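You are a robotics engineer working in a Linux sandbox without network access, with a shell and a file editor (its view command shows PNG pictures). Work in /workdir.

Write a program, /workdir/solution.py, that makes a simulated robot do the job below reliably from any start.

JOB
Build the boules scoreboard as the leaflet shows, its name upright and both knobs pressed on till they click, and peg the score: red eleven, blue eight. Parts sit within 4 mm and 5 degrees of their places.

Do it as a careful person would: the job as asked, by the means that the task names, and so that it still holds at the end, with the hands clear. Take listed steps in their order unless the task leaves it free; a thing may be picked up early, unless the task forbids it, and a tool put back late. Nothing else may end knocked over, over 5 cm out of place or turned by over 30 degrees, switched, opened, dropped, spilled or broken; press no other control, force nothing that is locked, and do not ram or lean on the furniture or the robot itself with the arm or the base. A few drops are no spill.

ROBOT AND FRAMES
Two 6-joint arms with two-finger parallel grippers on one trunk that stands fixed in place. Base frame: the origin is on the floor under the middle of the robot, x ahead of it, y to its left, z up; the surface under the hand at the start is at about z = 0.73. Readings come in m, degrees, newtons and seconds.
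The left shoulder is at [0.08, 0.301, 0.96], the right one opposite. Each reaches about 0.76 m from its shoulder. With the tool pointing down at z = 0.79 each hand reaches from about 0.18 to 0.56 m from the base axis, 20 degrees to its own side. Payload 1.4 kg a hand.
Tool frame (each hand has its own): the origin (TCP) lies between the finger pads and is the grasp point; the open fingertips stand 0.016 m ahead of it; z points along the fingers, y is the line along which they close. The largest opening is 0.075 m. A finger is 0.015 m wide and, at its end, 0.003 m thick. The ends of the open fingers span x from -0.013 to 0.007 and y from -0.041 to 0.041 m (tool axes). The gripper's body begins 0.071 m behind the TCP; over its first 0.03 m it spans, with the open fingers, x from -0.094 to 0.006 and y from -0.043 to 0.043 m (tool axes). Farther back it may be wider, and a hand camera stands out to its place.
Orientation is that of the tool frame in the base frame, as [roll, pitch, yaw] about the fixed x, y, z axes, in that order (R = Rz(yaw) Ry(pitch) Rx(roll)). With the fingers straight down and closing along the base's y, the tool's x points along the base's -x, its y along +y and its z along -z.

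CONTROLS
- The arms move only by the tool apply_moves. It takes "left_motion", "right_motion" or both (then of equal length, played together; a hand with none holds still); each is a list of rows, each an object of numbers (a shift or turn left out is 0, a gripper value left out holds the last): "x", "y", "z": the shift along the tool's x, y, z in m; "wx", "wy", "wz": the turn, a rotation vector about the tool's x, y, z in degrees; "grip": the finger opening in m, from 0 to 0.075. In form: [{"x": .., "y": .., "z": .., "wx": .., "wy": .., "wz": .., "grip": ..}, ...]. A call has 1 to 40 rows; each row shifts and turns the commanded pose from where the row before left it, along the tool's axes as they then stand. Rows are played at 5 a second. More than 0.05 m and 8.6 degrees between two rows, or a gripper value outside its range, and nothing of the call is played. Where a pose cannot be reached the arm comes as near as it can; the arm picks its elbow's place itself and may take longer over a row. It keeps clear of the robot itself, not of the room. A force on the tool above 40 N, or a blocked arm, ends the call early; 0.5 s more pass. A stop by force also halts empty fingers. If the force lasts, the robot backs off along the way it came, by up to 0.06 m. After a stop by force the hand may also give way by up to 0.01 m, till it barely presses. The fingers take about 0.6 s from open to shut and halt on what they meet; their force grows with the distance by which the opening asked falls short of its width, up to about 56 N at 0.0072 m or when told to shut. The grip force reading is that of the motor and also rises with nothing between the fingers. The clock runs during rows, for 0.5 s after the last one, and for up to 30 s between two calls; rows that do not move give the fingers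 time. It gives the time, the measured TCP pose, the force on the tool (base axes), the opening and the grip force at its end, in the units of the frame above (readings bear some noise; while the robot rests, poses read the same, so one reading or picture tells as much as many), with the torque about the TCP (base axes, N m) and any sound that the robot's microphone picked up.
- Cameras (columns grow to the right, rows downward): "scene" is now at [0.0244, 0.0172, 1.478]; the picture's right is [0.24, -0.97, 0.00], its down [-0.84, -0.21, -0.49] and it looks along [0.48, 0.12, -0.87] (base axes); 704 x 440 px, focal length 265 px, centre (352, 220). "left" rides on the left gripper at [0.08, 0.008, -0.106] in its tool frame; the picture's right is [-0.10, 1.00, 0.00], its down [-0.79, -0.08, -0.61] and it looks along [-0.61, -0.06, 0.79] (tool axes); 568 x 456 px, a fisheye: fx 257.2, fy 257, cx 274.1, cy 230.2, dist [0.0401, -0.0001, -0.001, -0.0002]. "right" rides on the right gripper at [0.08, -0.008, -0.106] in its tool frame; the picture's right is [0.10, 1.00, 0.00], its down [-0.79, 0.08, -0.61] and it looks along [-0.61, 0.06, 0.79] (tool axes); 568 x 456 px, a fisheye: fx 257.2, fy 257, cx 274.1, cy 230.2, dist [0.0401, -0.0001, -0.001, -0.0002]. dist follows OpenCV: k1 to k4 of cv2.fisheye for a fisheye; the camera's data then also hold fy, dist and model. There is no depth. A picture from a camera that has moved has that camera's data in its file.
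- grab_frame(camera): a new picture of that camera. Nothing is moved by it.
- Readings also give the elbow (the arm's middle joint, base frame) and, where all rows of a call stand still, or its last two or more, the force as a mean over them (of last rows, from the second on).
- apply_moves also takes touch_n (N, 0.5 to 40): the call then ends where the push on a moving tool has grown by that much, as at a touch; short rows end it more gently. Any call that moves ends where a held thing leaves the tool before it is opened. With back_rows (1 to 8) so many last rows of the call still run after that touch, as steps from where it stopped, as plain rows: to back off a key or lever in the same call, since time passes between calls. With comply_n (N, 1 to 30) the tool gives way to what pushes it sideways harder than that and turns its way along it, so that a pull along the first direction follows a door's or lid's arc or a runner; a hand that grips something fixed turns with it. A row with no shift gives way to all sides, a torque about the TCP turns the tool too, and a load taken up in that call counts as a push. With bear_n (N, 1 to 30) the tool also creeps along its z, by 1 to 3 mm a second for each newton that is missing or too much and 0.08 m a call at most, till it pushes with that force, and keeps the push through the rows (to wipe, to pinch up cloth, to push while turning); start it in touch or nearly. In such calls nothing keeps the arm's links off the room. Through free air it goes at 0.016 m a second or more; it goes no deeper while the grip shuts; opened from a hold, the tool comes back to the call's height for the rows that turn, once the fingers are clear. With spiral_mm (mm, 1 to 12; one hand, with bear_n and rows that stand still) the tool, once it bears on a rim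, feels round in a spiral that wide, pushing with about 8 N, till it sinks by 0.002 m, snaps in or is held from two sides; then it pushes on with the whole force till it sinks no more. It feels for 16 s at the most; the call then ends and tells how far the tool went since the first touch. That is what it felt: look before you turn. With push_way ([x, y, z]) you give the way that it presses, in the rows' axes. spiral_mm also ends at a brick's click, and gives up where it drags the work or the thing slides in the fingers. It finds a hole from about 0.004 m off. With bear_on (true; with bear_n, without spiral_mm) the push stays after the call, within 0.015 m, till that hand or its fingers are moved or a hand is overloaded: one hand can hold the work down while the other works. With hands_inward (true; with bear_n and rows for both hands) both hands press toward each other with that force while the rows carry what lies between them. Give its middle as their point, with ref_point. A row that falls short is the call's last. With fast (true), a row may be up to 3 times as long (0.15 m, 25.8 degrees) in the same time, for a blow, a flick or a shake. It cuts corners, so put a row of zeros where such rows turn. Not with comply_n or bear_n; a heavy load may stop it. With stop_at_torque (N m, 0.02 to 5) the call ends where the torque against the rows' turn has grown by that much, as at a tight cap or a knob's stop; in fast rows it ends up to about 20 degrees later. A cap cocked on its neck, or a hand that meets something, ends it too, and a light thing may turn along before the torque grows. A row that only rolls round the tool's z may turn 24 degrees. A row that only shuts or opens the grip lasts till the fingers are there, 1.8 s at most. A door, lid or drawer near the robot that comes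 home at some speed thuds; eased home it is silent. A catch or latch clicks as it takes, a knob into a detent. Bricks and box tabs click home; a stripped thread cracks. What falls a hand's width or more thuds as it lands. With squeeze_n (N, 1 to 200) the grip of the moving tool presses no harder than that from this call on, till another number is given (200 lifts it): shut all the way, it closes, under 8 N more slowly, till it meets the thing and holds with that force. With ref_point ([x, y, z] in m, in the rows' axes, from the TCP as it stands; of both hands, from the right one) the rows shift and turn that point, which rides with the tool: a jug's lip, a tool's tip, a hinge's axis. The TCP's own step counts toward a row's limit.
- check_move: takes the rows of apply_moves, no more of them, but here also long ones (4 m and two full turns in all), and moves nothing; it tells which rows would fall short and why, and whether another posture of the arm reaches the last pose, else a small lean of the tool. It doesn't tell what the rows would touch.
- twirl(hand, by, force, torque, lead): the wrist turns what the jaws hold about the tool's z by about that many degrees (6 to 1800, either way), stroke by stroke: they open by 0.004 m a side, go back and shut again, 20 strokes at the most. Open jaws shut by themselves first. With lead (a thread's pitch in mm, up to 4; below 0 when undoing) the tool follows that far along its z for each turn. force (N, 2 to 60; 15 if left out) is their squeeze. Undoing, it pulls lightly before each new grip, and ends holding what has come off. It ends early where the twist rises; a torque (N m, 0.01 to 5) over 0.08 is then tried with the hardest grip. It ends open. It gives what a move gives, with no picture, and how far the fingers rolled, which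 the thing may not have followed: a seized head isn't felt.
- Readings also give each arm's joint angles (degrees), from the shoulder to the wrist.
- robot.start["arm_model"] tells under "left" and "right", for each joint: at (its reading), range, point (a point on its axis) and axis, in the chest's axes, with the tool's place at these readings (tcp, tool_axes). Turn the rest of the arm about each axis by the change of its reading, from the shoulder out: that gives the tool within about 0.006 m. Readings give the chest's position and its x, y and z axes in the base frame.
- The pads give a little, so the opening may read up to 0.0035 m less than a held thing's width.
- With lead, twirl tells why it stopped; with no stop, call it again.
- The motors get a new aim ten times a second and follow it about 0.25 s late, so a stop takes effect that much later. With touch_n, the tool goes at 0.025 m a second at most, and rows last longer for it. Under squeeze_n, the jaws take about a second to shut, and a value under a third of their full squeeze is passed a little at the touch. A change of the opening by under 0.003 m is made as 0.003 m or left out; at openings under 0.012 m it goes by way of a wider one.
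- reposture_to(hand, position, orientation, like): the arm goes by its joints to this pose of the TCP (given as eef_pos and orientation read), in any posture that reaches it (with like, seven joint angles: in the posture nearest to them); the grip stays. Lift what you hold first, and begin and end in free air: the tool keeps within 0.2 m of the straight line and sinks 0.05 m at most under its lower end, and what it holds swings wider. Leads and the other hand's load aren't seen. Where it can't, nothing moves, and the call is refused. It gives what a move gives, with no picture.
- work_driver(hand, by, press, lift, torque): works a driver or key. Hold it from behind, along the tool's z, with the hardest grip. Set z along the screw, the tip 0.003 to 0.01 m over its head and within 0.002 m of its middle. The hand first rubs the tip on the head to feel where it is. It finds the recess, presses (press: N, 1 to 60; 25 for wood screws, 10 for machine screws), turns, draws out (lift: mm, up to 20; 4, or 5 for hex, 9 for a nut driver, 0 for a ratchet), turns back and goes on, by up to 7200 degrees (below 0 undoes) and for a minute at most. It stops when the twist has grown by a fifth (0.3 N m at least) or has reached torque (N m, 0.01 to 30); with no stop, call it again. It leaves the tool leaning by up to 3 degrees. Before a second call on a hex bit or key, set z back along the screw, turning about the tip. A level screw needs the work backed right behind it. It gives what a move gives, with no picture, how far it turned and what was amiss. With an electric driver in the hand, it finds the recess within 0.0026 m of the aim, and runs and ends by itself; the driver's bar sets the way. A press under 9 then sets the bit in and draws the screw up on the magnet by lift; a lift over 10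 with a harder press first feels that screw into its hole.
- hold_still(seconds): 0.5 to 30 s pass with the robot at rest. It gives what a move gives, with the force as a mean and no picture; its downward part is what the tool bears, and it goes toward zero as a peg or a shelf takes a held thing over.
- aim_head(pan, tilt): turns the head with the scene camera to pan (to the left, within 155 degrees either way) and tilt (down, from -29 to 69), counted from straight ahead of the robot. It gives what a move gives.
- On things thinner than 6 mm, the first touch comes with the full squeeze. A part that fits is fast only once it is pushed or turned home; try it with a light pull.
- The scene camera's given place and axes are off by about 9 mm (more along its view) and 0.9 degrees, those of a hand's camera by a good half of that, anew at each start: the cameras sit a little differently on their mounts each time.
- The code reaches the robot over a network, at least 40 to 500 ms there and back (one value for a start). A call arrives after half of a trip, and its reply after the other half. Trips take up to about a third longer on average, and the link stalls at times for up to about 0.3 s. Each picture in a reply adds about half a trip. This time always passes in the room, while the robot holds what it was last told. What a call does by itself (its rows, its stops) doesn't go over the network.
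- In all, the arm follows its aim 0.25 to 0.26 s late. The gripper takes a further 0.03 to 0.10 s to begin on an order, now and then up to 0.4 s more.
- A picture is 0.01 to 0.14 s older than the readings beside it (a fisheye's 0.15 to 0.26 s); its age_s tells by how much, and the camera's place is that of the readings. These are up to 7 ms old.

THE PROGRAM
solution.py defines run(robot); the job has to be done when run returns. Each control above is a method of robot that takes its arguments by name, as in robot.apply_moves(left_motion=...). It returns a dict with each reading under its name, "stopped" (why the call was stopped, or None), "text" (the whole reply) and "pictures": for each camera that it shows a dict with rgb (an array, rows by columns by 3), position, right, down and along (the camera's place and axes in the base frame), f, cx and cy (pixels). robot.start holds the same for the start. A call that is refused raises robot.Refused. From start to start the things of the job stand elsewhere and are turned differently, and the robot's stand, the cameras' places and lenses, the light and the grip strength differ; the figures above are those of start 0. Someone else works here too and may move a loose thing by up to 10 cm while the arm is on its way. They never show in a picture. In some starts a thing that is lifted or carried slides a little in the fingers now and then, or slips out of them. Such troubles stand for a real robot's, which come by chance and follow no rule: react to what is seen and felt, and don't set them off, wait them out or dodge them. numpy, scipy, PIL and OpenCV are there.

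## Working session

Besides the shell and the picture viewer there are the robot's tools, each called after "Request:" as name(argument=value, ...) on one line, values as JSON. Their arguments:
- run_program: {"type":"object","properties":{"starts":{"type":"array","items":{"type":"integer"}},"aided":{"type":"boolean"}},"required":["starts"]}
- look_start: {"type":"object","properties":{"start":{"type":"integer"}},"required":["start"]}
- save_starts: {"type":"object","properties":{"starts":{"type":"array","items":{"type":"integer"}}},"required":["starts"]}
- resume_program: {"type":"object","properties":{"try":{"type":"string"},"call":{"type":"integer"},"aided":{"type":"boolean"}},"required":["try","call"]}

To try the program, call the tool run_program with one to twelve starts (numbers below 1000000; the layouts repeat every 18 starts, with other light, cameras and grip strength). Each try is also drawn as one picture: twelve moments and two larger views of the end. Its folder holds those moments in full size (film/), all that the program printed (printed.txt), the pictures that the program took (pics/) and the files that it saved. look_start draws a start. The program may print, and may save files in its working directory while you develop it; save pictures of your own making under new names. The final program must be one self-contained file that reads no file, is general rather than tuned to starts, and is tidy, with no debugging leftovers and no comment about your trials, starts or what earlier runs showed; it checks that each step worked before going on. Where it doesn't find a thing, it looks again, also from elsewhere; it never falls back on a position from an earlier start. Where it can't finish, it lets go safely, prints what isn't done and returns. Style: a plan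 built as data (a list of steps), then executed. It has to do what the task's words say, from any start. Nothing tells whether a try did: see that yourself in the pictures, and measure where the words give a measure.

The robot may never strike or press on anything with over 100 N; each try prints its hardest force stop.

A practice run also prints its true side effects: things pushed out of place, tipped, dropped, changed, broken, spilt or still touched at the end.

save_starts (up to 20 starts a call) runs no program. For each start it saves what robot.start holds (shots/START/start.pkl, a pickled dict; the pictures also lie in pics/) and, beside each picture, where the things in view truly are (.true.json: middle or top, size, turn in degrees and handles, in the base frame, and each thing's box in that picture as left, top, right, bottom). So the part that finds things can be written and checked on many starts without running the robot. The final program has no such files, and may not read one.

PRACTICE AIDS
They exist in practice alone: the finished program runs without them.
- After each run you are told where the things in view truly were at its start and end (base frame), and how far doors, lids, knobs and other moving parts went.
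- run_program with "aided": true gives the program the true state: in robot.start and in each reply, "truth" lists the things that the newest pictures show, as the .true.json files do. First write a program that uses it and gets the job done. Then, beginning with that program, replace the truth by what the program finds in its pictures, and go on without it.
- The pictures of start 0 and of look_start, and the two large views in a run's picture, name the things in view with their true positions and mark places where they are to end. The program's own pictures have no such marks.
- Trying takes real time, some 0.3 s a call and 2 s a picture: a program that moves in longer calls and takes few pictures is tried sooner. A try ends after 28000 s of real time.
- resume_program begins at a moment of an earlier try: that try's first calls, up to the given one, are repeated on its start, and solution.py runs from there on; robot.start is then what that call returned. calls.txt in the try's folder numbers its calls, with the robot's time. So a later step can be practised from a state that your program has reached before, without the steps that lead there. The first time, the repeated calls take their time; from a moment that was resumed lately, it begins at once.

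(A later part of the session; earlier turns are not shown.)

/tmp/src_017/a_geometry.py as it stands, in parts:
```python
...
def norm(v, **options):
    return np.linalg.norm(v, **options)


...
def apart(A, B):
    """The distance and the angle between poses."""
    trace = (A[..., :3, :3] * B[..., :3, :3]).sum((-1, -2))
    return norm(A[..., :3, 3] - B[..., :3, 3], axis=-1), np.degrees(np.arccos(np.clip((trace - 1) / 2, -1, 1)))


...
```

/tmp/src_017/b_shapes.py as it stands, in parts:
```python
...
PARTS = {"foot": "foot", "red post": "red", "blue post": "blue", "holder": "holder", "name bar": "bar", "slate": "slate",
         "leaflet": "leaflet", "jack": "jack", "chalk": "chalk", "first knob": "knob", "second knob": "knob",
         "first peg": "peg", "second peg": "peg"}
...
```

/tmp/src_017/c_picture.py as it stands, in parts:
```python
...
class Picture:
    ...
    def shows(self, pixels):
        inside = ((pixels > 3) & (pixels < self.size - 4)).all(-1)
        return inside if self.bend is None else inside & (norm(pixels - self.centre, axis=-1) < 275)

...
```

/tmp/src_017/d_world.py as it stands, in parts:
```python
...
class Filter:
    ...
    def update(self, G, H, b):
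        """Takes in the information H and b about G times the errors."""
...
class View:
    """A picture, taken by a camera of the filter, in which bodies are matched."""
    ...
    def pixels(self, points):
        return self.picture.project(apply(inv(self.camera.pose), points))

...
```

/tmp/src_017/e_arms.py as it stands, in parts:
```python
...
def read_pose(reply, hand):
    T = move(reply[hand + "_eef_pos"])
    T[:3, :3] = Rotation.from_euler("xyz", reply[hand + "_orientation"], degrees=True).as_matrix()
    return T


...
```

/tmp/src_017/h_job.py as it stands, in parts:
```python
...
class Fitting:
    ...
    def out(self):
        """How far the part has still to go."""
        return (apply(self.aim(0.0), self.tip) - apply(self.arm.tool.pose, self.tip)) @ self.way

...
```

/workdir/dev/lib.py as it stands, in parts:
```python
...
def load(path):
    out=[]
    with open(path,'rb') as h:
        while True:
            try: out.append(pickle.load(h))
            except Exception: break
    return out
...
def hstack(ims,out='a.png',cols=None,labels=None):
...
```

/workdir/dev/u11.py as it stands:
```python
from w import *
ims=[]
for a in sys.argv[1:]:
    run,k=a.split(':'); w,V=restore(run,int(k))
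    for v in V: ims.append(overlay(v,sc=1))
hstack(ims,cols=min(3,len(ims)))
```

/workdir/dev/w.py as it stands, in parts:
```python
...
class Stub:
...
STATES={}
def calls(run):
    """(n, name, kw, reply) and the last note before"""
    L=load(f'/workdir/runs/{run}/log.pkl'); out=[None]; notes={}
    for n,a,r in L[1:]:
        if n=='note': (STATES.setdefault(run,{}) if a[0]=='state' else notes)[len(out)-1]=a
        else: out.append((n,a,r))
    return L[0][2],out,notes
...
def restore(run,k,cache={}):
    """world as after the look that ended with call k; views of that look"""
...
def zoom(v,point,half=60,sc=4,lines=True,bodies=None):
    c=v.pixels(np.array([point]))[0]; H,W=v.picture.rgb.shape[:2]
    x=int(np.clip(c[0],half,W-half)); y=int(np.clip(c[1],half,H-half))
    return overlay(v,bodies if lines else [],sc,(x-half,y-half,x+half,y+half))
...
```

```bash
cd /workdir; for r in runs/015_* runs/016_*; do echo "$r: $(grep -E 'take |fingers 0.0|REPLY stopped.*left the tool' $r/trace.txt | grep -v '! ' | awk '/take/{n=$5" "$6; k++} /fingers/{ if (n ~ /knob/) printf "%d:%s ", k, $7} /REPLY/{printf " SLIP(%d %s) ", k, n}')"; done;  for r in runs/017_*; do echo "$r: $(grep -E 'take |fingers 0.0|REPLY stopped.*left the tool' $r/trace.txt | grep -v '! ' | awk '/take/{n=$5" "$6} /fingers/{ k++; if (n ~ /knob/) printf "%d:%s ", k, $7} /REPLY/{printf " SLIP(%d %s t=%s) ", k, n, $2}')"; done
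```

```text
runs/015_start18: 
runs/015_start19: 
runs/015_start21: 
runs/015_start22: 
runs/015_start23: 
runs/015_start25: 
runs/015_start26: 
runs/015_start28: 
runs/015_start29: 
runs/015_start31: 
runs/015_start33: 
runs/015_start35: 
runs/016_start18: 5:27.9 9:27.9 10:27.9 
runs/016_start19: 7:27.8 9:28.8  SLIP(9 second knob) 10:28.3 
runs/016_start21: 1:27.2 9:28.0 10:27.2 
runs/016_start22: 8:27.5 13:27.5 14:28.2 
runs/016_start23: 
runs/016_start25: 7:28.4 8:28.3 
runs/016_start26: 7:27.7 9:27.7 10:28.4 
runs/016_start29: 4:27.8 11:27.8 12:27.8 14:36.1 16:27.6 17:28.6 18:27.9 
runs/016_start33: 6:28.0 8:28.0 
runs/016_start35:  SLIP(6 name bar) 8:27.6 9:28.4 
runs/017_start36: 7:28.3  SLIP(7 first knob t=673) 8:34.5 9:28.1 10:26.0 11:28.3 12:27.1 13:27.6 
runs/017_start38: 7:27.3 8:28.9 
runs/017_start39: 1:27.0 9:28.1 10:27.3 
runs/017_start40: 8:27.4  SLIP(8 first knob t=677) 9:27.0 10:27.8  SLIP(10 second knob t=840) 11:27.8 12:27.0 
runs/017_start41: 7:27.2 8:27.8 
runs/017_start42: 6:27.3 7:28.9 8:28.6  SLIP(8 second knob t=940) 
runs/017_start43:  SLIP(7 slate right t=651) 10:28.5 11:27.8 
runs/017_start45: 6:27.3 7:27.3  SLIP(7 second knob t=695) 
runs/017_start47:  SLIP(10 name bar t=948) 12:28.0 13:28.0 
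runs/017_start48: 6:28.8 7:27.2 
runs/017_start50: 6:27.3 13:27.2 14:27.8 
runs/017_start51: 6:28.1 7:28.8 
```

```bash
cd /workdir/dev; cat v.py; python u11.py 017_start45:286 2>&1 | tail -3
```

```text
from w import *
run=sys.argv[1]; name=sys.argv[2]; half=int(sys.argv[3]); ks=[int(a) for a in sys.argv[4:]]
rows=[]
for k in ks:
    w,V=restore(run,k)
    b=w.things[name]
    ims=[zoom(v,b.centre,half,150/half,lines) for v in V for lines in (False,True)]
    ims=[cv2.resize(i,(300,300)) for i in ims]
    while len(ims)<4: ims.append(np.zeros((300,300,3),np.uint8))
    cv2.putText(ims[0],str(k),(3,14),0,0.5,(255,0,255),1)
    rows.append(np.hstack(ims))
Image.fromarray(np.vstack(rows)).save('/workdir/pics/a.png')
```

View /workdir/pics/a.png

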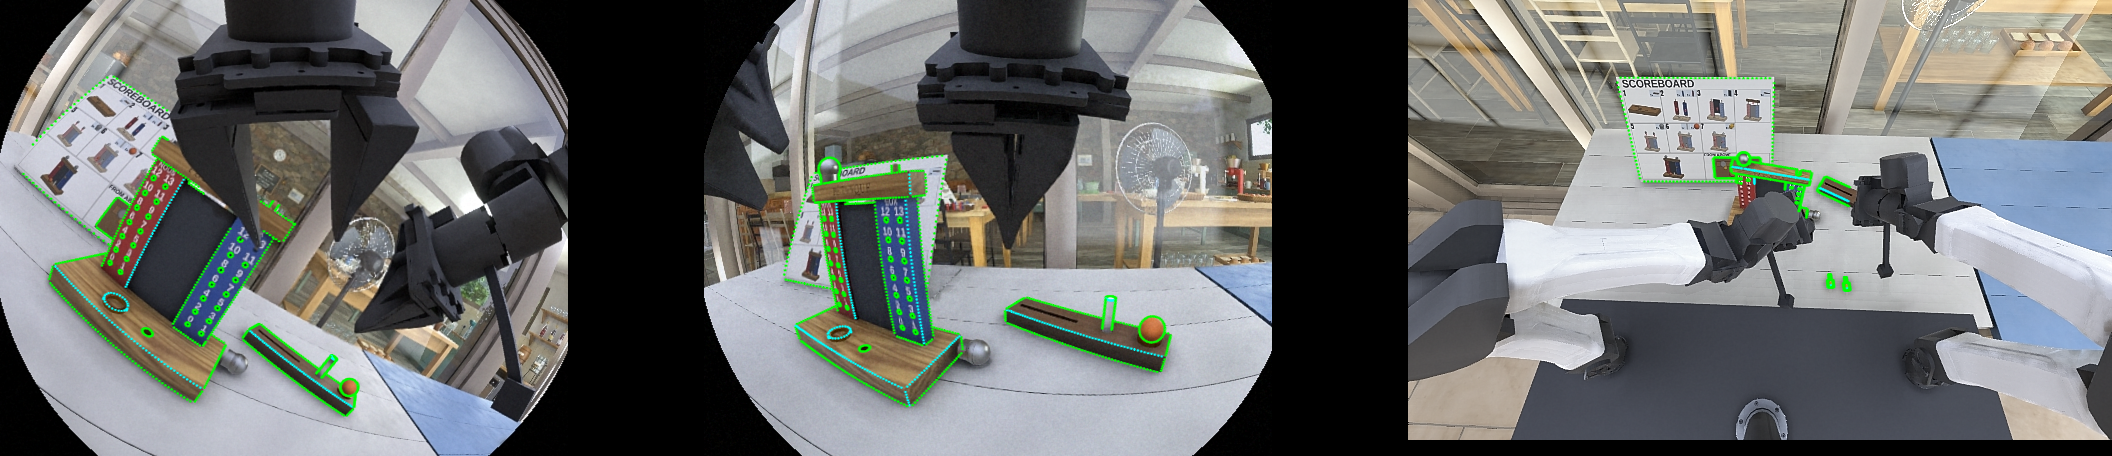

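```bash
cd /workdir/dev; cat > u15.py <<'E'
from w import *
np.set_printoptions(precision=0,suppress=True,linewidth=200)
for run in sys.argv[1:]:
    st,C,N=calls(run)
    for k,c in enumerate(C):
        if c and c[0]=='apply_moves' and c[2].get('stopped') and 'left the tool' in c[2]['stopped']:
            h='left' if 'left_motion' in c[1] else 'right'
            j=max(j for j in range(1,k) if C[j][0]=='apply_moves' and C[j][1].get(h+'_motion',[{}])[0].get('grip')==0)
            a,b=read_pose(C[j][2],h),read_pose(c[2],h)
            print(run,k,'moved',(b-a)[:3,3]*1e3,'deg %.0f'%apart(a,b)[1],'dt %.1f'%(c[2]['clock']-C[j][2]['clock']),'at',b[:3,3]*1e3,'gap %.1f'%(c[2][h+'_finger_gap']*1e3))
            name=[l for l,_,_ in STATES[run][max(i for i in STATES[run] if i<=k)][2]['loads'] if l]
            print('   ',name)
            key={'first knob':'ball knob','second knob':'ball knob'}.get(name[0],name[0]) if name else 'slate'
            for i in range(k,k+12):
                if C[i][0]=='grab_frame':
                    th=C[i][2].get('truth'); th=th['things'] if isinstance(th,dict) else th
                    print('     ',i,[(np.array(t['centre'])*1e3,t['yaw'],np.array(t['size'])*1e3) for t in th if t['name']==key])
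E
python u15.py 016_start19 016_start35 017_start36 017_start40 017_start42 017_start43 017_start45 017_start47 2>&1 | sed 's/array//g' | cut -c1-220
```

```text
016_start19 340 moved [ 1. -0. 29.] deg 0 dt 2.2 at [356. 113. 789.] gap 0.0
    []
      345 [(([515., 260., 836.]), 51.0, ([ 87.,   6., 160.]))]
      346 [(([515., 260., 836.]), 51.0, ([ 87.,   6., 160.]))]
      347 [(([515., 260., 836.]), 51.0, ([ 87.,   6., 160.]))]
016_start35 220 moved [ 49. -22. 106.] deg 6 dt 7.6 at [374. 116. 857.] gap 0.0
    ['name bar']
      224 [(([354., 123., 742.]), -126.0, ([190.,  24.,  24.]))]
      225 [(([354., 123., 742.]), -126.0, ([190.,  24.,  24.]))]
      226 [(([354., 123., 742.]), -126.0, ([190.,  24.,  24.]))]
      231 [(([354., 123., 742.]), -126.0, ([190.,  24.,  24.]))]
017_start36 254 moved [ 63.  20. 117.] deg 15 dt 7.9 at [418. 113. 869.] gap 0.0
    ['first knob']
      259 [(([451.,  50., 747.]), 136.0, ([28., 30., 34.])), (([405.,  64., 744.]), -95.0, ([28., 30., 34.]))]
      260 [(([451.,  50., 747.]), 136.0, ([28., 30., 34.])), (([405.,  64., 744.]), -95.0, ([28., 30., 34.]))]
      261 [(([451.,  50., 747.]), 136.0, ([28., 30., 34.])), (([405.,  64., 744.]), -95.0, ([28., 30., 34.]))]
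017_start40 275 moved [11.  8. 41.] deg 4 dt 5.5 at [ 392. -203.  778.] gap 0.0
    ['first knob']
      279 [(([ 367., -229.,  747.]), 70.0, ([28., 30., 34.])), (([ 206., -192.,  747.]), 73.0, ([28., 30., 34.]))]
      280 [(([ 367., -229.,  747.]), 70.0, ([28., 30., 34.])), (([ 206., -192.,  747.]), 73.0, ([28., 30., 34.]))]
      281 [(([ 367., -229.,  747.]), 70.0, ([28., 30., 34.])), (([ 206., -192.,  747.]), 73.0, ([28., 30., 34.]))]
      286 [(([ 367., -229.,  747.]), 70.0, ([28., 30., 34.])), (([ 206., -192.,  747.]), 73.0, ([28., 30., 34.]))]
017_start40 344 moved [11.  8. 46.] deg 7 dt 6.7 at [ 242. -167.  793.] gap 0.0
    ['second knob']
      348 [(([442., 150., 962.]), 158.0, ([28., 30., 34.])), (([ 284., -147.,  744.]), 7.0, ([28., 30., 34.]))]
      349 [(([ 284., -147.,  744.]), 7.0, ([28., 30., 34.]))]
      350 [(([442., 150., 962.]), 158.0, ([28., 30., 34.])), (([ 284., -147.,  744.]), 7.0, ([28., 30., 34.]))]
      355 [(([442., 150., 962.]), 158.0, ([28., 30., 34.])), (([ 284., -147.,  744.]), 7.0, ([28., 30., 34.]))]
017_start42 323 moved [ -2. -22.  33.] deg 9 dt 11.9 at [209. 128. 788.] gap 0.0
    ['second knob']
      328 [(([471., 155., 962.]), -84.0, ([28., 30., 34.])), (([197., 153., 747.]), -3.0, ([28., 30., 34.]))]
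      329 [(([471., 155., 962.]), -84.0, ([28., 30., 34.])), (([197., 153., 747.]), -3.0, ([28., 30., 34.]))]
      330 [(([471., 155., 962.]), -84.0, ([28., 30., 34.])), (([197., 153., 747.]), -3.0, ([28., 30., 34.]))]
017_start43 248 moved [ 7. -0. 42.] deg 3 dt 2.1 at [676. -98. 938.] gap 0.0
    []
      253 [(([670., -98., 816.]), -113.0, ([ 87.,   6., 160.]))]
      254 [(([670., -98., 816.]), -113.0, ([ 87.,   6., 160.]))]
      255 [(([670., -98., 816.]), -113.0, ([ 87.,   6., 160.]))]
017_start45 279 moved [ 55.  20. 116.] deg 9 dt 7.0 at [ 378. -164.  876.] gap 0.0
    ['second knob']
      284 [(([471.,  60., 962.]), -103.0, ([28., 30., 34.])), (([ 456., -140.,  744.]), 165.0, ([28., 30., 34.]))]
      285 [(([471.,  60., 962.]), -103.0, ([28., 30., 34.])), (([ 456., -140.,  744.]), 165.0, ([28., 30., 34.]))]
      286 [(([471.,  60., 962.]), -103.0, ([28., 30., 34.])), (([ 456., -140.,  744.]), 165.0, ([28., 30., 34.]))]
Traceback (most recent call last):
  File "/workdir/dev/u15.py", line 15, in <module>
    if C[i][0]=='grab_frame':
       ~^^^
IndexError: list index out of range
```

```bash
cd /workdir; dev/tr 017_start36 254 470 | grep -v "^[0-9]* gl \|^[0-9]* se[0-9]\|! bring\|! place\|! play\|^[0-9]* place\|^[0-9]* bring\|push" | cut -c1-150
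```

```text
254 REPLY stopped in row 11 (left hand): the held thing left the tool; the commanded pose is now the measured one ['stopped in row 11 (left hand): the
254 ! insert Trouble('stopped in row 11 (left hand): the held thing left the tool; the commanded pose is now the measured one')
254 lose first knob
254 find
254 observe left  
255 observe right  
261 search second knob True [461.32 58.26]
261 look left,right,scene
261 search first knob True [409.33 75.84]
261 take first knob left grip [0 1 21] z[0 0.17 -0.98]
264 fingers 46.0 -> 45.8 force 0
267 look left
270 look left
276 fingers 0.0 -> 34.5 force 56
277 fingers 46.0 -> 45.5 force 0
277 lose first knob
278 ! take Trouble('missed the first knob')
278 find
278 observe left  
279 observe right  
285 look left,right,scene
285 search first knob True [416.22 58.4]
285 take first knob left grip [0 -7 21] z[0 0.94 -0.34]
288 fingers 46.0 -> 45.5 force 0
291 search first knob True [410.76 68.29]
291 look left
291 take first knob left grip [0 -4 24] z[0 0.64 -0.77]
292 fingers 46.0 -> 45.5 force 0
295 look left
298 look left
301 fingers 0.0 -> 28.1 force 56
304 look left 
304 insert first knob short 0 strength 31
306 observe right   
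311 look left,right first knob off [-3.11 -0.84 27.05] rot [-0.72 0.18 0.16]
315 look left,right first knob off [-0.19 1.86 20.52] rot [0.24 0.51 0.06]
318 enter first knob short 0 strength 31
319 stir 1.5N r2 tip [-2.7 -0.6 6.2] rot [-0.4 0.7 0.4]
322 stir 2.2N r1 tip [-1.2 -1 4.8] rot [-0.3 0.4 0.2]
323 stir 3.0N r1 tip [-2.6 0 4.7] rot [0 0.7 -0]
326 look left,right first knob off [-2.17 -0.47 4.81] rot [-0.59 1.12 0.05]
327 stir 3.8N r1 tip [-3 0.6 4.6] rot [0 0.8 -0]
327 press first knob short 0 strength 31
340 relax tip [-1.7 1.4 4.2] rot [0.6 -0.1 0.2]
340 release left
341 REPLY None ['heard: thud']
341 fingers 44.1 -> 43.9 force 0
342 verify first knob
345 look left,right first knob off [-0.01 0.01 4.2] rot [0 0 -0]
345 ! insert Trouble("the first knob isn't home")
345 take first knob left grip [0 -2 26] z[0 0.34 -0.94]
348 fingers 46.0 -> 46.9 force 0
351 look left first knob off [-0.19 0.26 8.21] rot [-0.19 -0.12 -0]
351 lose first knob tumbled=False
351 ! take Trouble("the first knob isn't where it was")
351 find
351 observe left  
352 observe right  
358 look left,right,scene
358 spot first knob False
358 search first knob True [282.58 385.26]
358 take first knob left grip [0 -6 23] z[0 0.79 -0.62]
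361 fingers 46.0 -> 46.9 force 0
364 look left
367 look left
371 fingers 0.0 -> 26.0 force 56
374 look left 
374 insert first knob short 0 strength 32
376 observe right   
381 look left,right first knob off [-2.09 0.73 33.67] rot [7.28 -2.85 0.24]
385 look left,right first knob off [-1.56 0.09 21.62] rot [0.22 0.27 0.08]
387 enter first knob short 0 strength 36
388 stir 1.5N r2 tip [0.9 0.2 14.2] rot [0.1 -0.3 -0.1]
389 stir 2.2N r3 tip [0.8 -0.2 13.9] rot [-0.3 -0.2 0]
390 stir 3.0N r4 tip [0.9 0.6 13.9] rot [-0.1 -0.3 0]
393 look left,right first knob off [-0.3 -2.59 15.13] rot [-0.96 -0.06 0.14]
394 stir 3.8N r5 tip [-0.8 -0.2 14.9] rot [-0.5 0.2 0.2]
394 withdraw first knob short 0 strength 36
395 observe right   
400 look left,right first knob off [1.71 2.54 27.67] rot [19.49 -7 1.94]
400 ! settle NoWay('out of reach')
400 ! insert NoWay('out of reach')
402 look left first knob off [1.86 3.16 27.71] rot [19.06 -6.56 1.94]
402 set_down left
402 put left 
407 look left 
410 relax tip [148.5 -197 -222] rot [1.7 0.1 -44.4]
410 release left
411 fingers 42.0 -> 41.9 force 0
414 search first knob True [355.18 96.14]
414 look left
414 take first knob left grip [0 -6 23] z[0 0.79 -0.62]
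415 fingers 46.0 -> 46.0 force 0
419 look left
422 search first knob True [355.37 95.28]
422 look left
422 take first knob right grip [0 -2 20] z[0 0.72 -0.69]
425 fingers 46.0 -> 46.0 force 0
429 look right
432 search first knob True [356.81 95.56]
432 look right
437 fingers 0.0 -> 28.3 force 57
440 look right 
440 put right 
444 look right 
449 relax 
449 release right
450 fingers 44.3 -> 44.4 force 0
453 look right
453 take first knob left grip [0 1 21] z[0 0.17 -0.98]
456 fingers 46.0 -> 46.0 force 0
459 look left
462 look left
467 fingers 0.0 -> 27.1 force 56
470 look left 
470 insert first knob short 0 strength 28
```

```bash
cd /workdir/dev; L=1 W=150 ./tr 017_start42 285 366 | grep "look\|search\|lose"; python v.py 017_start42 "second knob" 45 304 310 313 330 355 361
```

```text
291 look left,right foot 82/70 rpos 81/92 bpos 78/70 hold 86 nbar 62/68 leaf 61 jack 65 chal 60 fkno 62/83
297 search second knob False 
297 look left foot 69 bpos 92 skno 37 fpeg 76 speg 74
297 lose second knob tumbled=False
304 look left,right,scene foot 66/76 rpos 67/42 bpos 77/57 hold 72 nbar 67 leaf 86/70 jack 70 chal 37 fkno 72 fpeg 69/74 speg 64/70
304 search second knob True [192.25 156.39]
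310 search second knob False 
310 look right foot 82 leaf 86 skno 38 fpeg 62 speg 62
313 search second knob False 
313 look right foot 81 skno 35 fpeg 76
322 look right foot 82 skno 52 fpeg 73 speg 54 
323 lose second knob
330 look left,right,scene foot 60/50/82 rpos 75 bpos 85/86 hold 77 nbar 60/70 leaf 86/80/68 chal 51 fkno 66/70 fpeg 68/79 speg 74/67
330 search second knob True [190.94 147.48]
337 look right skno 79
340 look right skno 69
352 look left foot 74 bpos 93 skno 45 fpeg 62 speg 73
355 search second knob True [193.23 151.33]
355 look left foot 79 bpos 91 skno 44 fpeg 73 speg 74
361 search second knob True [189.2 139.31]
361 look right foot 54 leaf 68 skno 49Traceback (most recent call last):
  File "/workdir/dev/v.py", line 12, in <module>
    Image.fromarray(np.vstack(rows)).save('/workdir/pics/a.png')
                    ~~~~~~~~~^^^^^^
    return _nx.concatenate(arrs, 0, dtype=dtype, casting=casting)
           ~~~~~~~~~~~~~~~^^^^^^^^^^^^^^^^^^^^^^^^^^^^^^^^^^^^^^^
ValueError: all the input array dimensions except for the concatenation axis must match exactly, but along dimension 1, the array at index 0 has size 1800 and the array at index 1 has size 1200
```

View /workdir/pics/a.png

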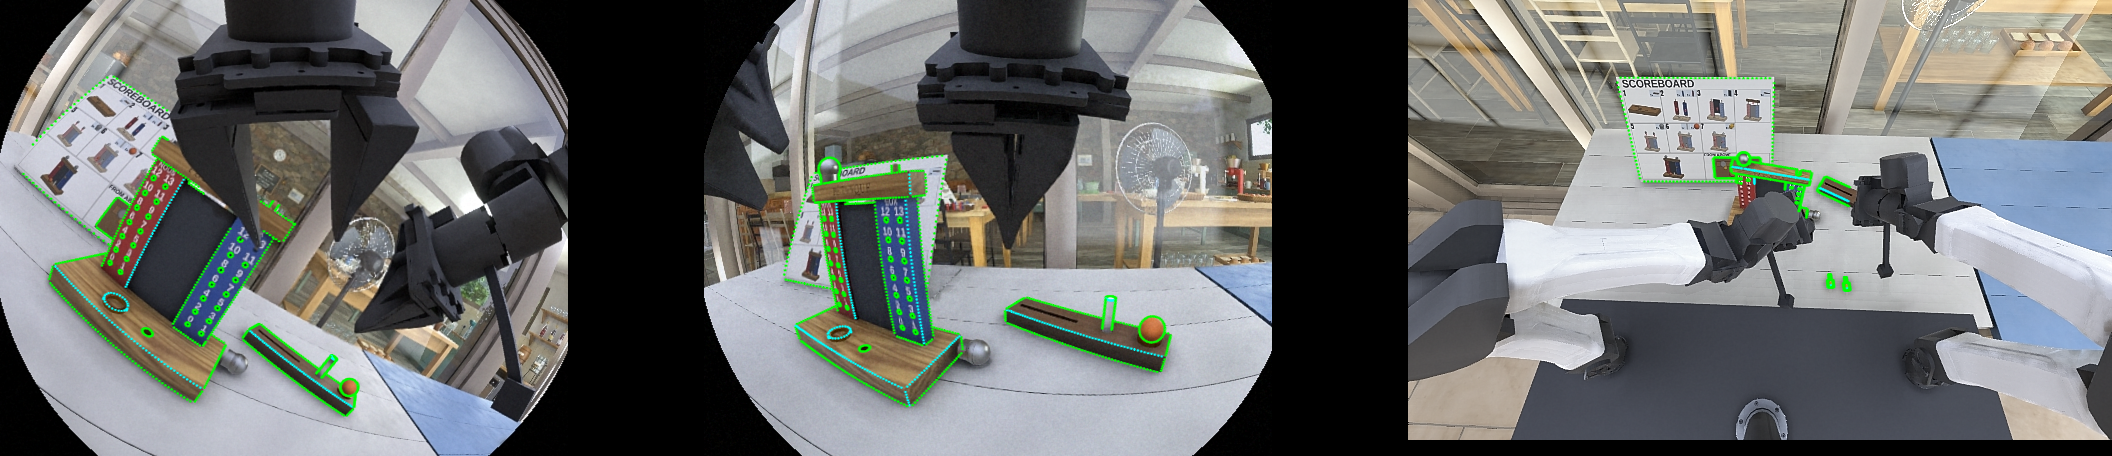

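```bash
cd /workdir/dev; cat > c.py <<'E'
"""c.py half run:k:name ... tiles of plain/overlay crops (run = start number in the newest batch unless NNN_K)"""
from w import *
half=int(sys.argv[1]); T=[]; S=int(os.environ.get('S',240))
def runname(r):
    if '_' in r: a,b=r.split('_'); return '%03d_start%s'%(int(a),b)
    return os.path.basename(sorted(glob.glob('/workdir/runs/*_start%s'%r))[-1])
for a in sys.argv[2:]:
    r,ks,name=a.split(':'); run=runname(r)
    name=[n for n in PARTS if (n[0]+n.split()[-1][:3] if ' ' in n else n[:4])==name or n==name][0]
    for k in ks.split(','):
        w,V=restore(run,int(k)); b=w.things[name]
        for v in V:
            if v.picture.bend is None and not os.environ.get('SCENE'): continue
            if not v.picture.shows(v.pixels(np.array([b.centre])))[0]: continue
            ims=[cv2.resize(zoom(v,b.centre,half,S/2/half,l),(S,S)) for l in (False,True)]
            cv2.putText(ims[0],r+':'+k,(3,14),0,0.5,(255,0,255),1); T.append(np.hstack(ims))
n=int(os.environ.get('N',4))
while len(T)%n and len(T)>n: T.append(T[0]*0)
Image.fromarray(np.vstack([np.hstack(T[i:i+n]) for i in range(0,len(T),n)])).save('/workdir/pics/a.png')
E
python c.py 45 42:297,304,310,313,330,337,352,355,361:skno 36:261,267,270:fkno
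```

```text
(no output)
```

View /workdir/pics/a.png

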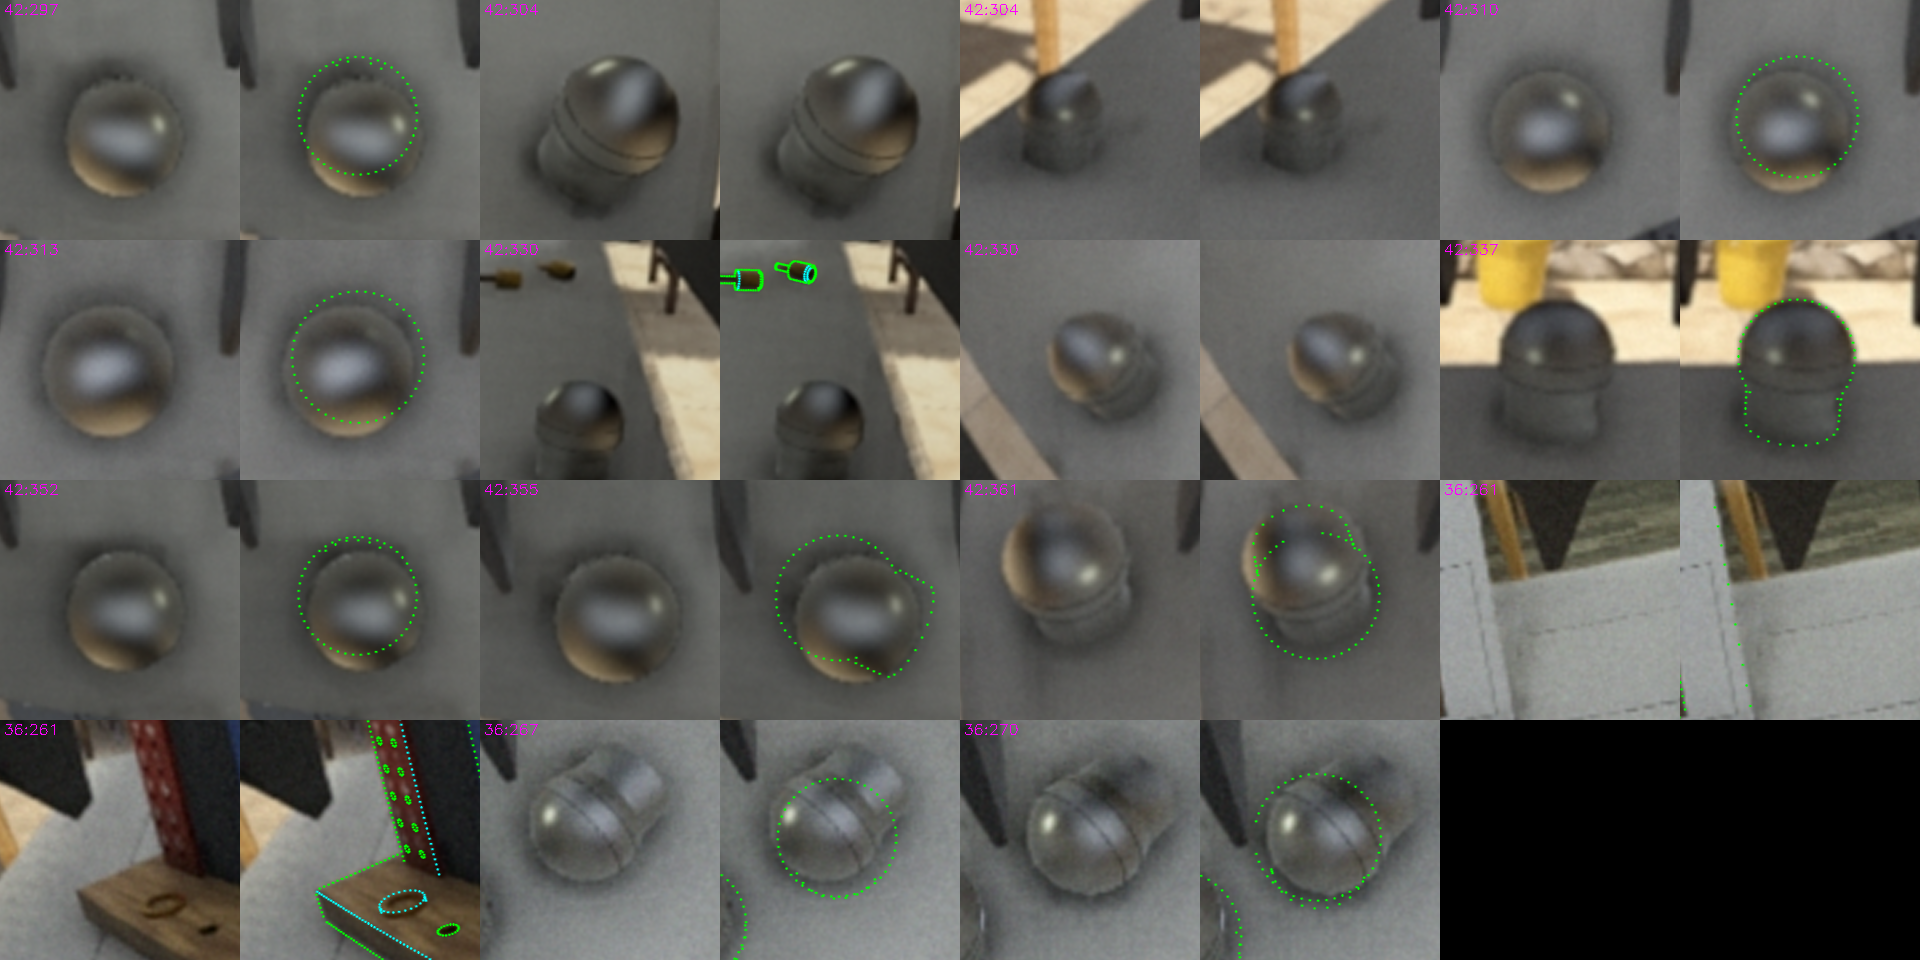

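```bash
cd /workdir/dev; cat hb.py | head -60; cat lib.py | head -40; ls /tmp/*.pkl | head -30
```

```text
from w import *
def cases(run):
    for c in pickle.load(open('/tmp/held_%s.pkl'%run,'rb')):
        w=pickle.loads(c['world'])
        for b in w.things.values(): b.kind=KINDS[PARTS[b.name]]; b.shape=b.kind.shape
        V=[View(w,w.cameras[cam],dict(d,rgb=cv2.imdecode(d['rgb'],1))) for cam,d in zip(c['cams'],c['datas'])]
        arm=[a for a in w.arms if a.load][0]
        V.sort(key=lambda v:v.camera is not arm.camera)
        yield c,w,arm,arm.load,V
def clutter(v,b,pose):
    M=inv(v.camera.pose)@pose; rows=v._outline(b,M); m=b.shape.middle
    P=np.vstack([m+t*(rows[:,:3]-m) for t in (0.75,0.5,0.25)]); P=apply(pose,P); P=P[v.sees(P,[b])]
    if len(P)<5: return (0,0)
    px=v.pixels(P)[None]; xx,xy,yy=v.picture._slopes(None,1.0,px); g=np.sqrt(xx+yy)[0]
    return float(ramp(g,0.15,0.4).mean()),float(1-sample(v.picture.likeness('plain'),px).mean())
def chain(b,V,pose,S,D):
    sur=0
    for v in V:
        f=v.match(b,pose,S+D[v])
        if f and f.length>20 and f.quality>0.33:
            K=S@np.linalg.inv(S+D[v]+1e-12*np.eye(6))
            pose,S,sur=pose@twist(f.shift),np.linalg.solve(np.eye(6)+S@f.H,S),sur+f.surprise
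    return pose,sur
def feats(b,V,pose,D):
    out=[]
    for v in V:
        f=v.match(b,pose,D[v]+spread(.3,.3))
        out.append((f.quality,f.length,*clutter(v,b,pose@twist(f.shift))) if f else (0,0,0,0))
    return out
def dist(b,A,B):
    P=[(0,0,b.shape.blocks[0][0][2]),(0,0,b.shape.blocks[-1][1][2]),(0,0,0)] if b.kind.twins is ROUND else corners(*b.shape.blocks[0])
    return norm(apply(A,np.array(P))-apply(B,np.array(P)),axis=1).max()*1e3
def one(run):
    R=[]; rnd=np.random.default_rng(0)
    for c,w,arm,b,V in cases(run):
        S0=in_pads(arm.grip,1.5,2)+spread(.3,.8); b.settle(b.parent,b.rel,spread(0.01,0.01)); D={v:v.doubt(b) for v in V}
        p0,s0=chain(b,V,b.pose,S0,D); r=dict(id='%s:%d'%(run[-2:],c['k']),name=b.name,h0=(dist(b,b.pose,p0),s0,feats(b,V,p0,D)),h1=[],g1=[])
        for sc in (1,2.5):
            for order in ([V] if len(V)==1 else [V,V[::-1]]):
                p,s=chain(b,order,b.pose,in_pads(arm.grip,4*sc,7*sc),D); r['h1'].append((dist(b,p0,p),s,feats(b,V,p,D),sc))
        d=unit(rnd.normal(size=2))*0.006; bad=p0@arm.grip@twist(np.r_[d[0],0,d[1],0,np.radians(rnd.choice([-10,10])),0])@inv(arm.grip)
        p,s=chain(b,V,bad,in_pads(arm.grip,1.5,1.5),D); r['g0']=(dist(b,p0,p),s,feats(b,V,p,D))
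        for sc in (1,2.5):
            for order in ([V] if len(V)==1 else [V,V[::-1]]):
                p,s=chain(b,order,bad,in_pads(arm.grip,4*sc,7*sc),D); r['g1'].append((dist(b,p0,p),s,feats(b,V,p,D),sc))
        R.append(r)
    return R
RUNS=['016_start%d'%k for k in (18,19,21,22,23,25,26,29,33,35)]
if __name__=='__main__':
    from multiprocessing import Pool
    pickle.dump(sum(Pool(2).map(one,RUNS,1),[]),open('/tmp/hb_%s.pkl'%sys.argv[1],'wb'))
import pickle, glob, sys, json, time
import numpy as np, cv2
from PIL import Image, ImageDraw
np.set_printoptions(precision=4,suppress=True,linewidth=200)
def load(path):
    out=[]
    with open(path,'rb') as h:
        while True:
            try: out.append(pickle.load(h))
            except Exception: break
    return out
def survey(i):
    L=load(f'/workdir/survey/{i}/log.pkl'); out=[]; last=L[0][2]; truth={}
    for n,a,r in L:
        if r and 'left_eef_pos' in r: last=r
        if n=='grab_frame': out.append((a['camera'],r['pictures'][a['camera']],last))
        if r and r.get('truth'):
            th=r['truth']['things'] if isinstance(r['truth'],dict) else r['truth']
            for t in th: truth[(t['name'],tuple(t['centre']))]=t
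    return L[0][2],out,list(truth.values())
def hstack(ims,out='a.png',cols=None,labels=None):
    cols=cols or len(ims)
    ims=[Image.fromarray(np.ascontiguousarray(i)) if isinstance(i,np.ndarray) else i for i in ims]
    w=max(i.width for i in ims);h=max(i.height for i in ims)
    W=Image.new('RGB',(w*cols,h*((len(ims)+cols-1)//cols)))
    for k,i in enumerate(ims):
        W.paste(i,(w*(k%cols),h*(k//cols)))
        if labels: ImageDraw.Draw(W).text((w*(k%cols)+2,h*(k//cols)+2),str(labels[k]),fill=(255,0,255))
    W.save('/workdir/pics/'+out)
/tmp/fr.pkl
/tmp/hb_a.pkl
/tmp/hb_b.pkl
/tmp/held_016_start18.pkl
/tmp/held_016_start19.pkl
/tmp/held_016_start21.pkl
/tmp/held_016_start22.pkl
/tmp/held_016_start23.pkl
/tmp/held_016_start25.pkl
/tmp/held_016_start26.pkl
/tmp/held_016_start29.pkl
/tmp/held_016_start33.pkl
/tmp/held_016_start35.pkl
/tmp/site0.pkl
/tmp/site1.pkl
/tmp/site10.pkl
/tmp/site11.pkl
/tmp/site12.pkl
/tmp/site13.pkl
/tmp/site14.pkl
/tmp/site15.pkl
/tmp/site16.pkl
/tmp/site17.pkl
/tmp/site2.pkl
/tmp/site3.pkl
/tmp/site4.pkl
/tmp/site5.pkl
/tmp/site6.pkl
/tmp/site7.pkl
/tmp/site8.pkl
```

```bash
cd /workdir/dev; cat > kb0.py <<'E'
"""collects views of knobs"""
from w import *
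def things(r):
    th=r.get('truth') or []; return th['things'] if isinstance(th,dict) else th
def one(run):
    st,C,N=calls(run); out=[]
    for k in sorted(N):
        if N[k][0]!='look': continue
        _,cams,S=N[k]; last=[c[2] for c in C[max(1,k-6):k+1] if 'left_eef_pos' in c[2]][-1]
        for c in C[k-len(cams)+1:k+1]:
            cam=c[1]['camera']
            if cam=='scene': continue
            T=things(c[2]); kn=[t for t in T if t['name']=='ball knob' and norm(np.array(t['centre'])-S['cameras'][cam][:3,3])<0.42]
            if kn: out.append(dict(run=run,k=k,cam=cam,pic=c[2]['pictures'][cam],S=S,last={a:b for a,b in last.items() if a.startswith(('left_','right_'))},knobs=kn,truth=T))
    pickle.dump((dict(st),out),open('/tmp/kb_%s.pkl'%run,'wb')); return len(out)
if __name__=='__main__':
    from multiprocessing import Pool
    print(Pool(2).map(one,[os.path.basename(r) for r in sorted(glob.glob('/workdir/runs/01[67]_start*'))],1))
E
time python kb0.py; du -ch /tmp/kb_* | tail -1; cd ..; for s in 38 40; do L=1 W=150 dev/tr 017_start$s | grep -B4 "knob isn't where" | grep "look\|search"; done
```

```text
[217, 149, 120, 103, 15, 113, 120, 230, 95, 125, 171, 104, 110, 166, 80, 69, 110, 50, 123, 99, 125, 111]
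1.1G	total
246 search first knob False 
246 look left foot 65 bpos 8 hold 85 leaf 77 fkno 40 skno 105 fpeg 73
311 search second knob False 
311 look left foot 84 bpos 75 hold 84 leaf 80 chal 46 skno 27 fpeg 67 speg 58
412 search second knob True [294.01 -147.95]
412 look left foot 37 skno 37 fpeg 80 speg 68
real	0m3.865s
user	0m2.164s
sys	0m2.761s
```

```bash
cd /workdir/dev; cat > kb.py <<'E'
from w import *
class W0(World):
    def track(s,v): pass
def records(run):
    st,R=pickle.load(open('/tmp/kb_%s.pkl'%run,'rb')); return st,R
def build(st,r,cache={}):
    if cache.get('run')!=r['run']: cache.update(run=r['run'],w=W0(Stub(st)))
    w=cache['w']; S=r['S']
    for a in w.arms:
        a.gap=r['last'][a.hand+'_finger_gap']; a.joints.true=S['q'][a.hand]; a.tool.parent=None; a.tool.rel=S['tools'][a.hand]
    for n,c in w.cameras.items(): c.parent=None; c.rel=S['cameras'][n]
    for n,b in w.things.items(): b.parent=None; b.rel,b.known=S['things'][n][:2]
    return w,View(w,w.cameras[r['cam']],dict(r['pic'],rgb=cv2.imdecode(r['pic']['rgb'],1)))
RUNS=[os.path.basename(r)[3:-4] for r in sorted(glob.glob('/tmp/kb_*.pkl'))]
E
cat > k1.py <<'E'
from kb import *
T=[]
for run,ks,name in (('017_start42',(297,313,352),'second knob'),('017_start38',(246,),'first knob'),('017_start38',(311,),'second knob'),('017_start36',(267,),'first knob'),('017_start40',(412,),'second knob')):
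    st,R=records(run)
    for r in R:
        if r['k'] in ks:
            w,v=build(st,r); c=v.pixels(np.array([w.things[name].centre]))[0].astype(int); h=42
            rgb=v.picture.rgb[c[1]-h:c[1]+h,c[0]-h:c[0]+h]; t=np.log(rgb+12); L=t.mean(-1)
            G=lambda s:cv2.GaussianBlur(t,(0,0),s)
            def grad(a): return np.sqrt((cv2.Sobel(a,-1,1,0)**2+cv2.Sobel(a,-1,0,1)**2).mean(-1))/8
            hp=G(0.7)-G(2.0); ch=G(0.8)-G(0.8).mean(-1,keepdims=True)
            ims=[(t-np.median(t))*200+128,grad(G(0.7))*4000,hp.mean(-1)*2500+128,grad(hp)*8000,(ch-np.median(ch,(0,1)))*1200+128]
            T.append(np.vstack([cv2.resize((i if i.ndim==3 else np.dstack([i]*3)).clip(0,255).astype(np.uint8),(252,252),interpolation=cv2.INTER_NEAREST) for i in ims]))
Image.fromarray(np.hstack(T)).save('/workdir/pics/a.png')
E
python k1.py
```

```text
(no output)
```

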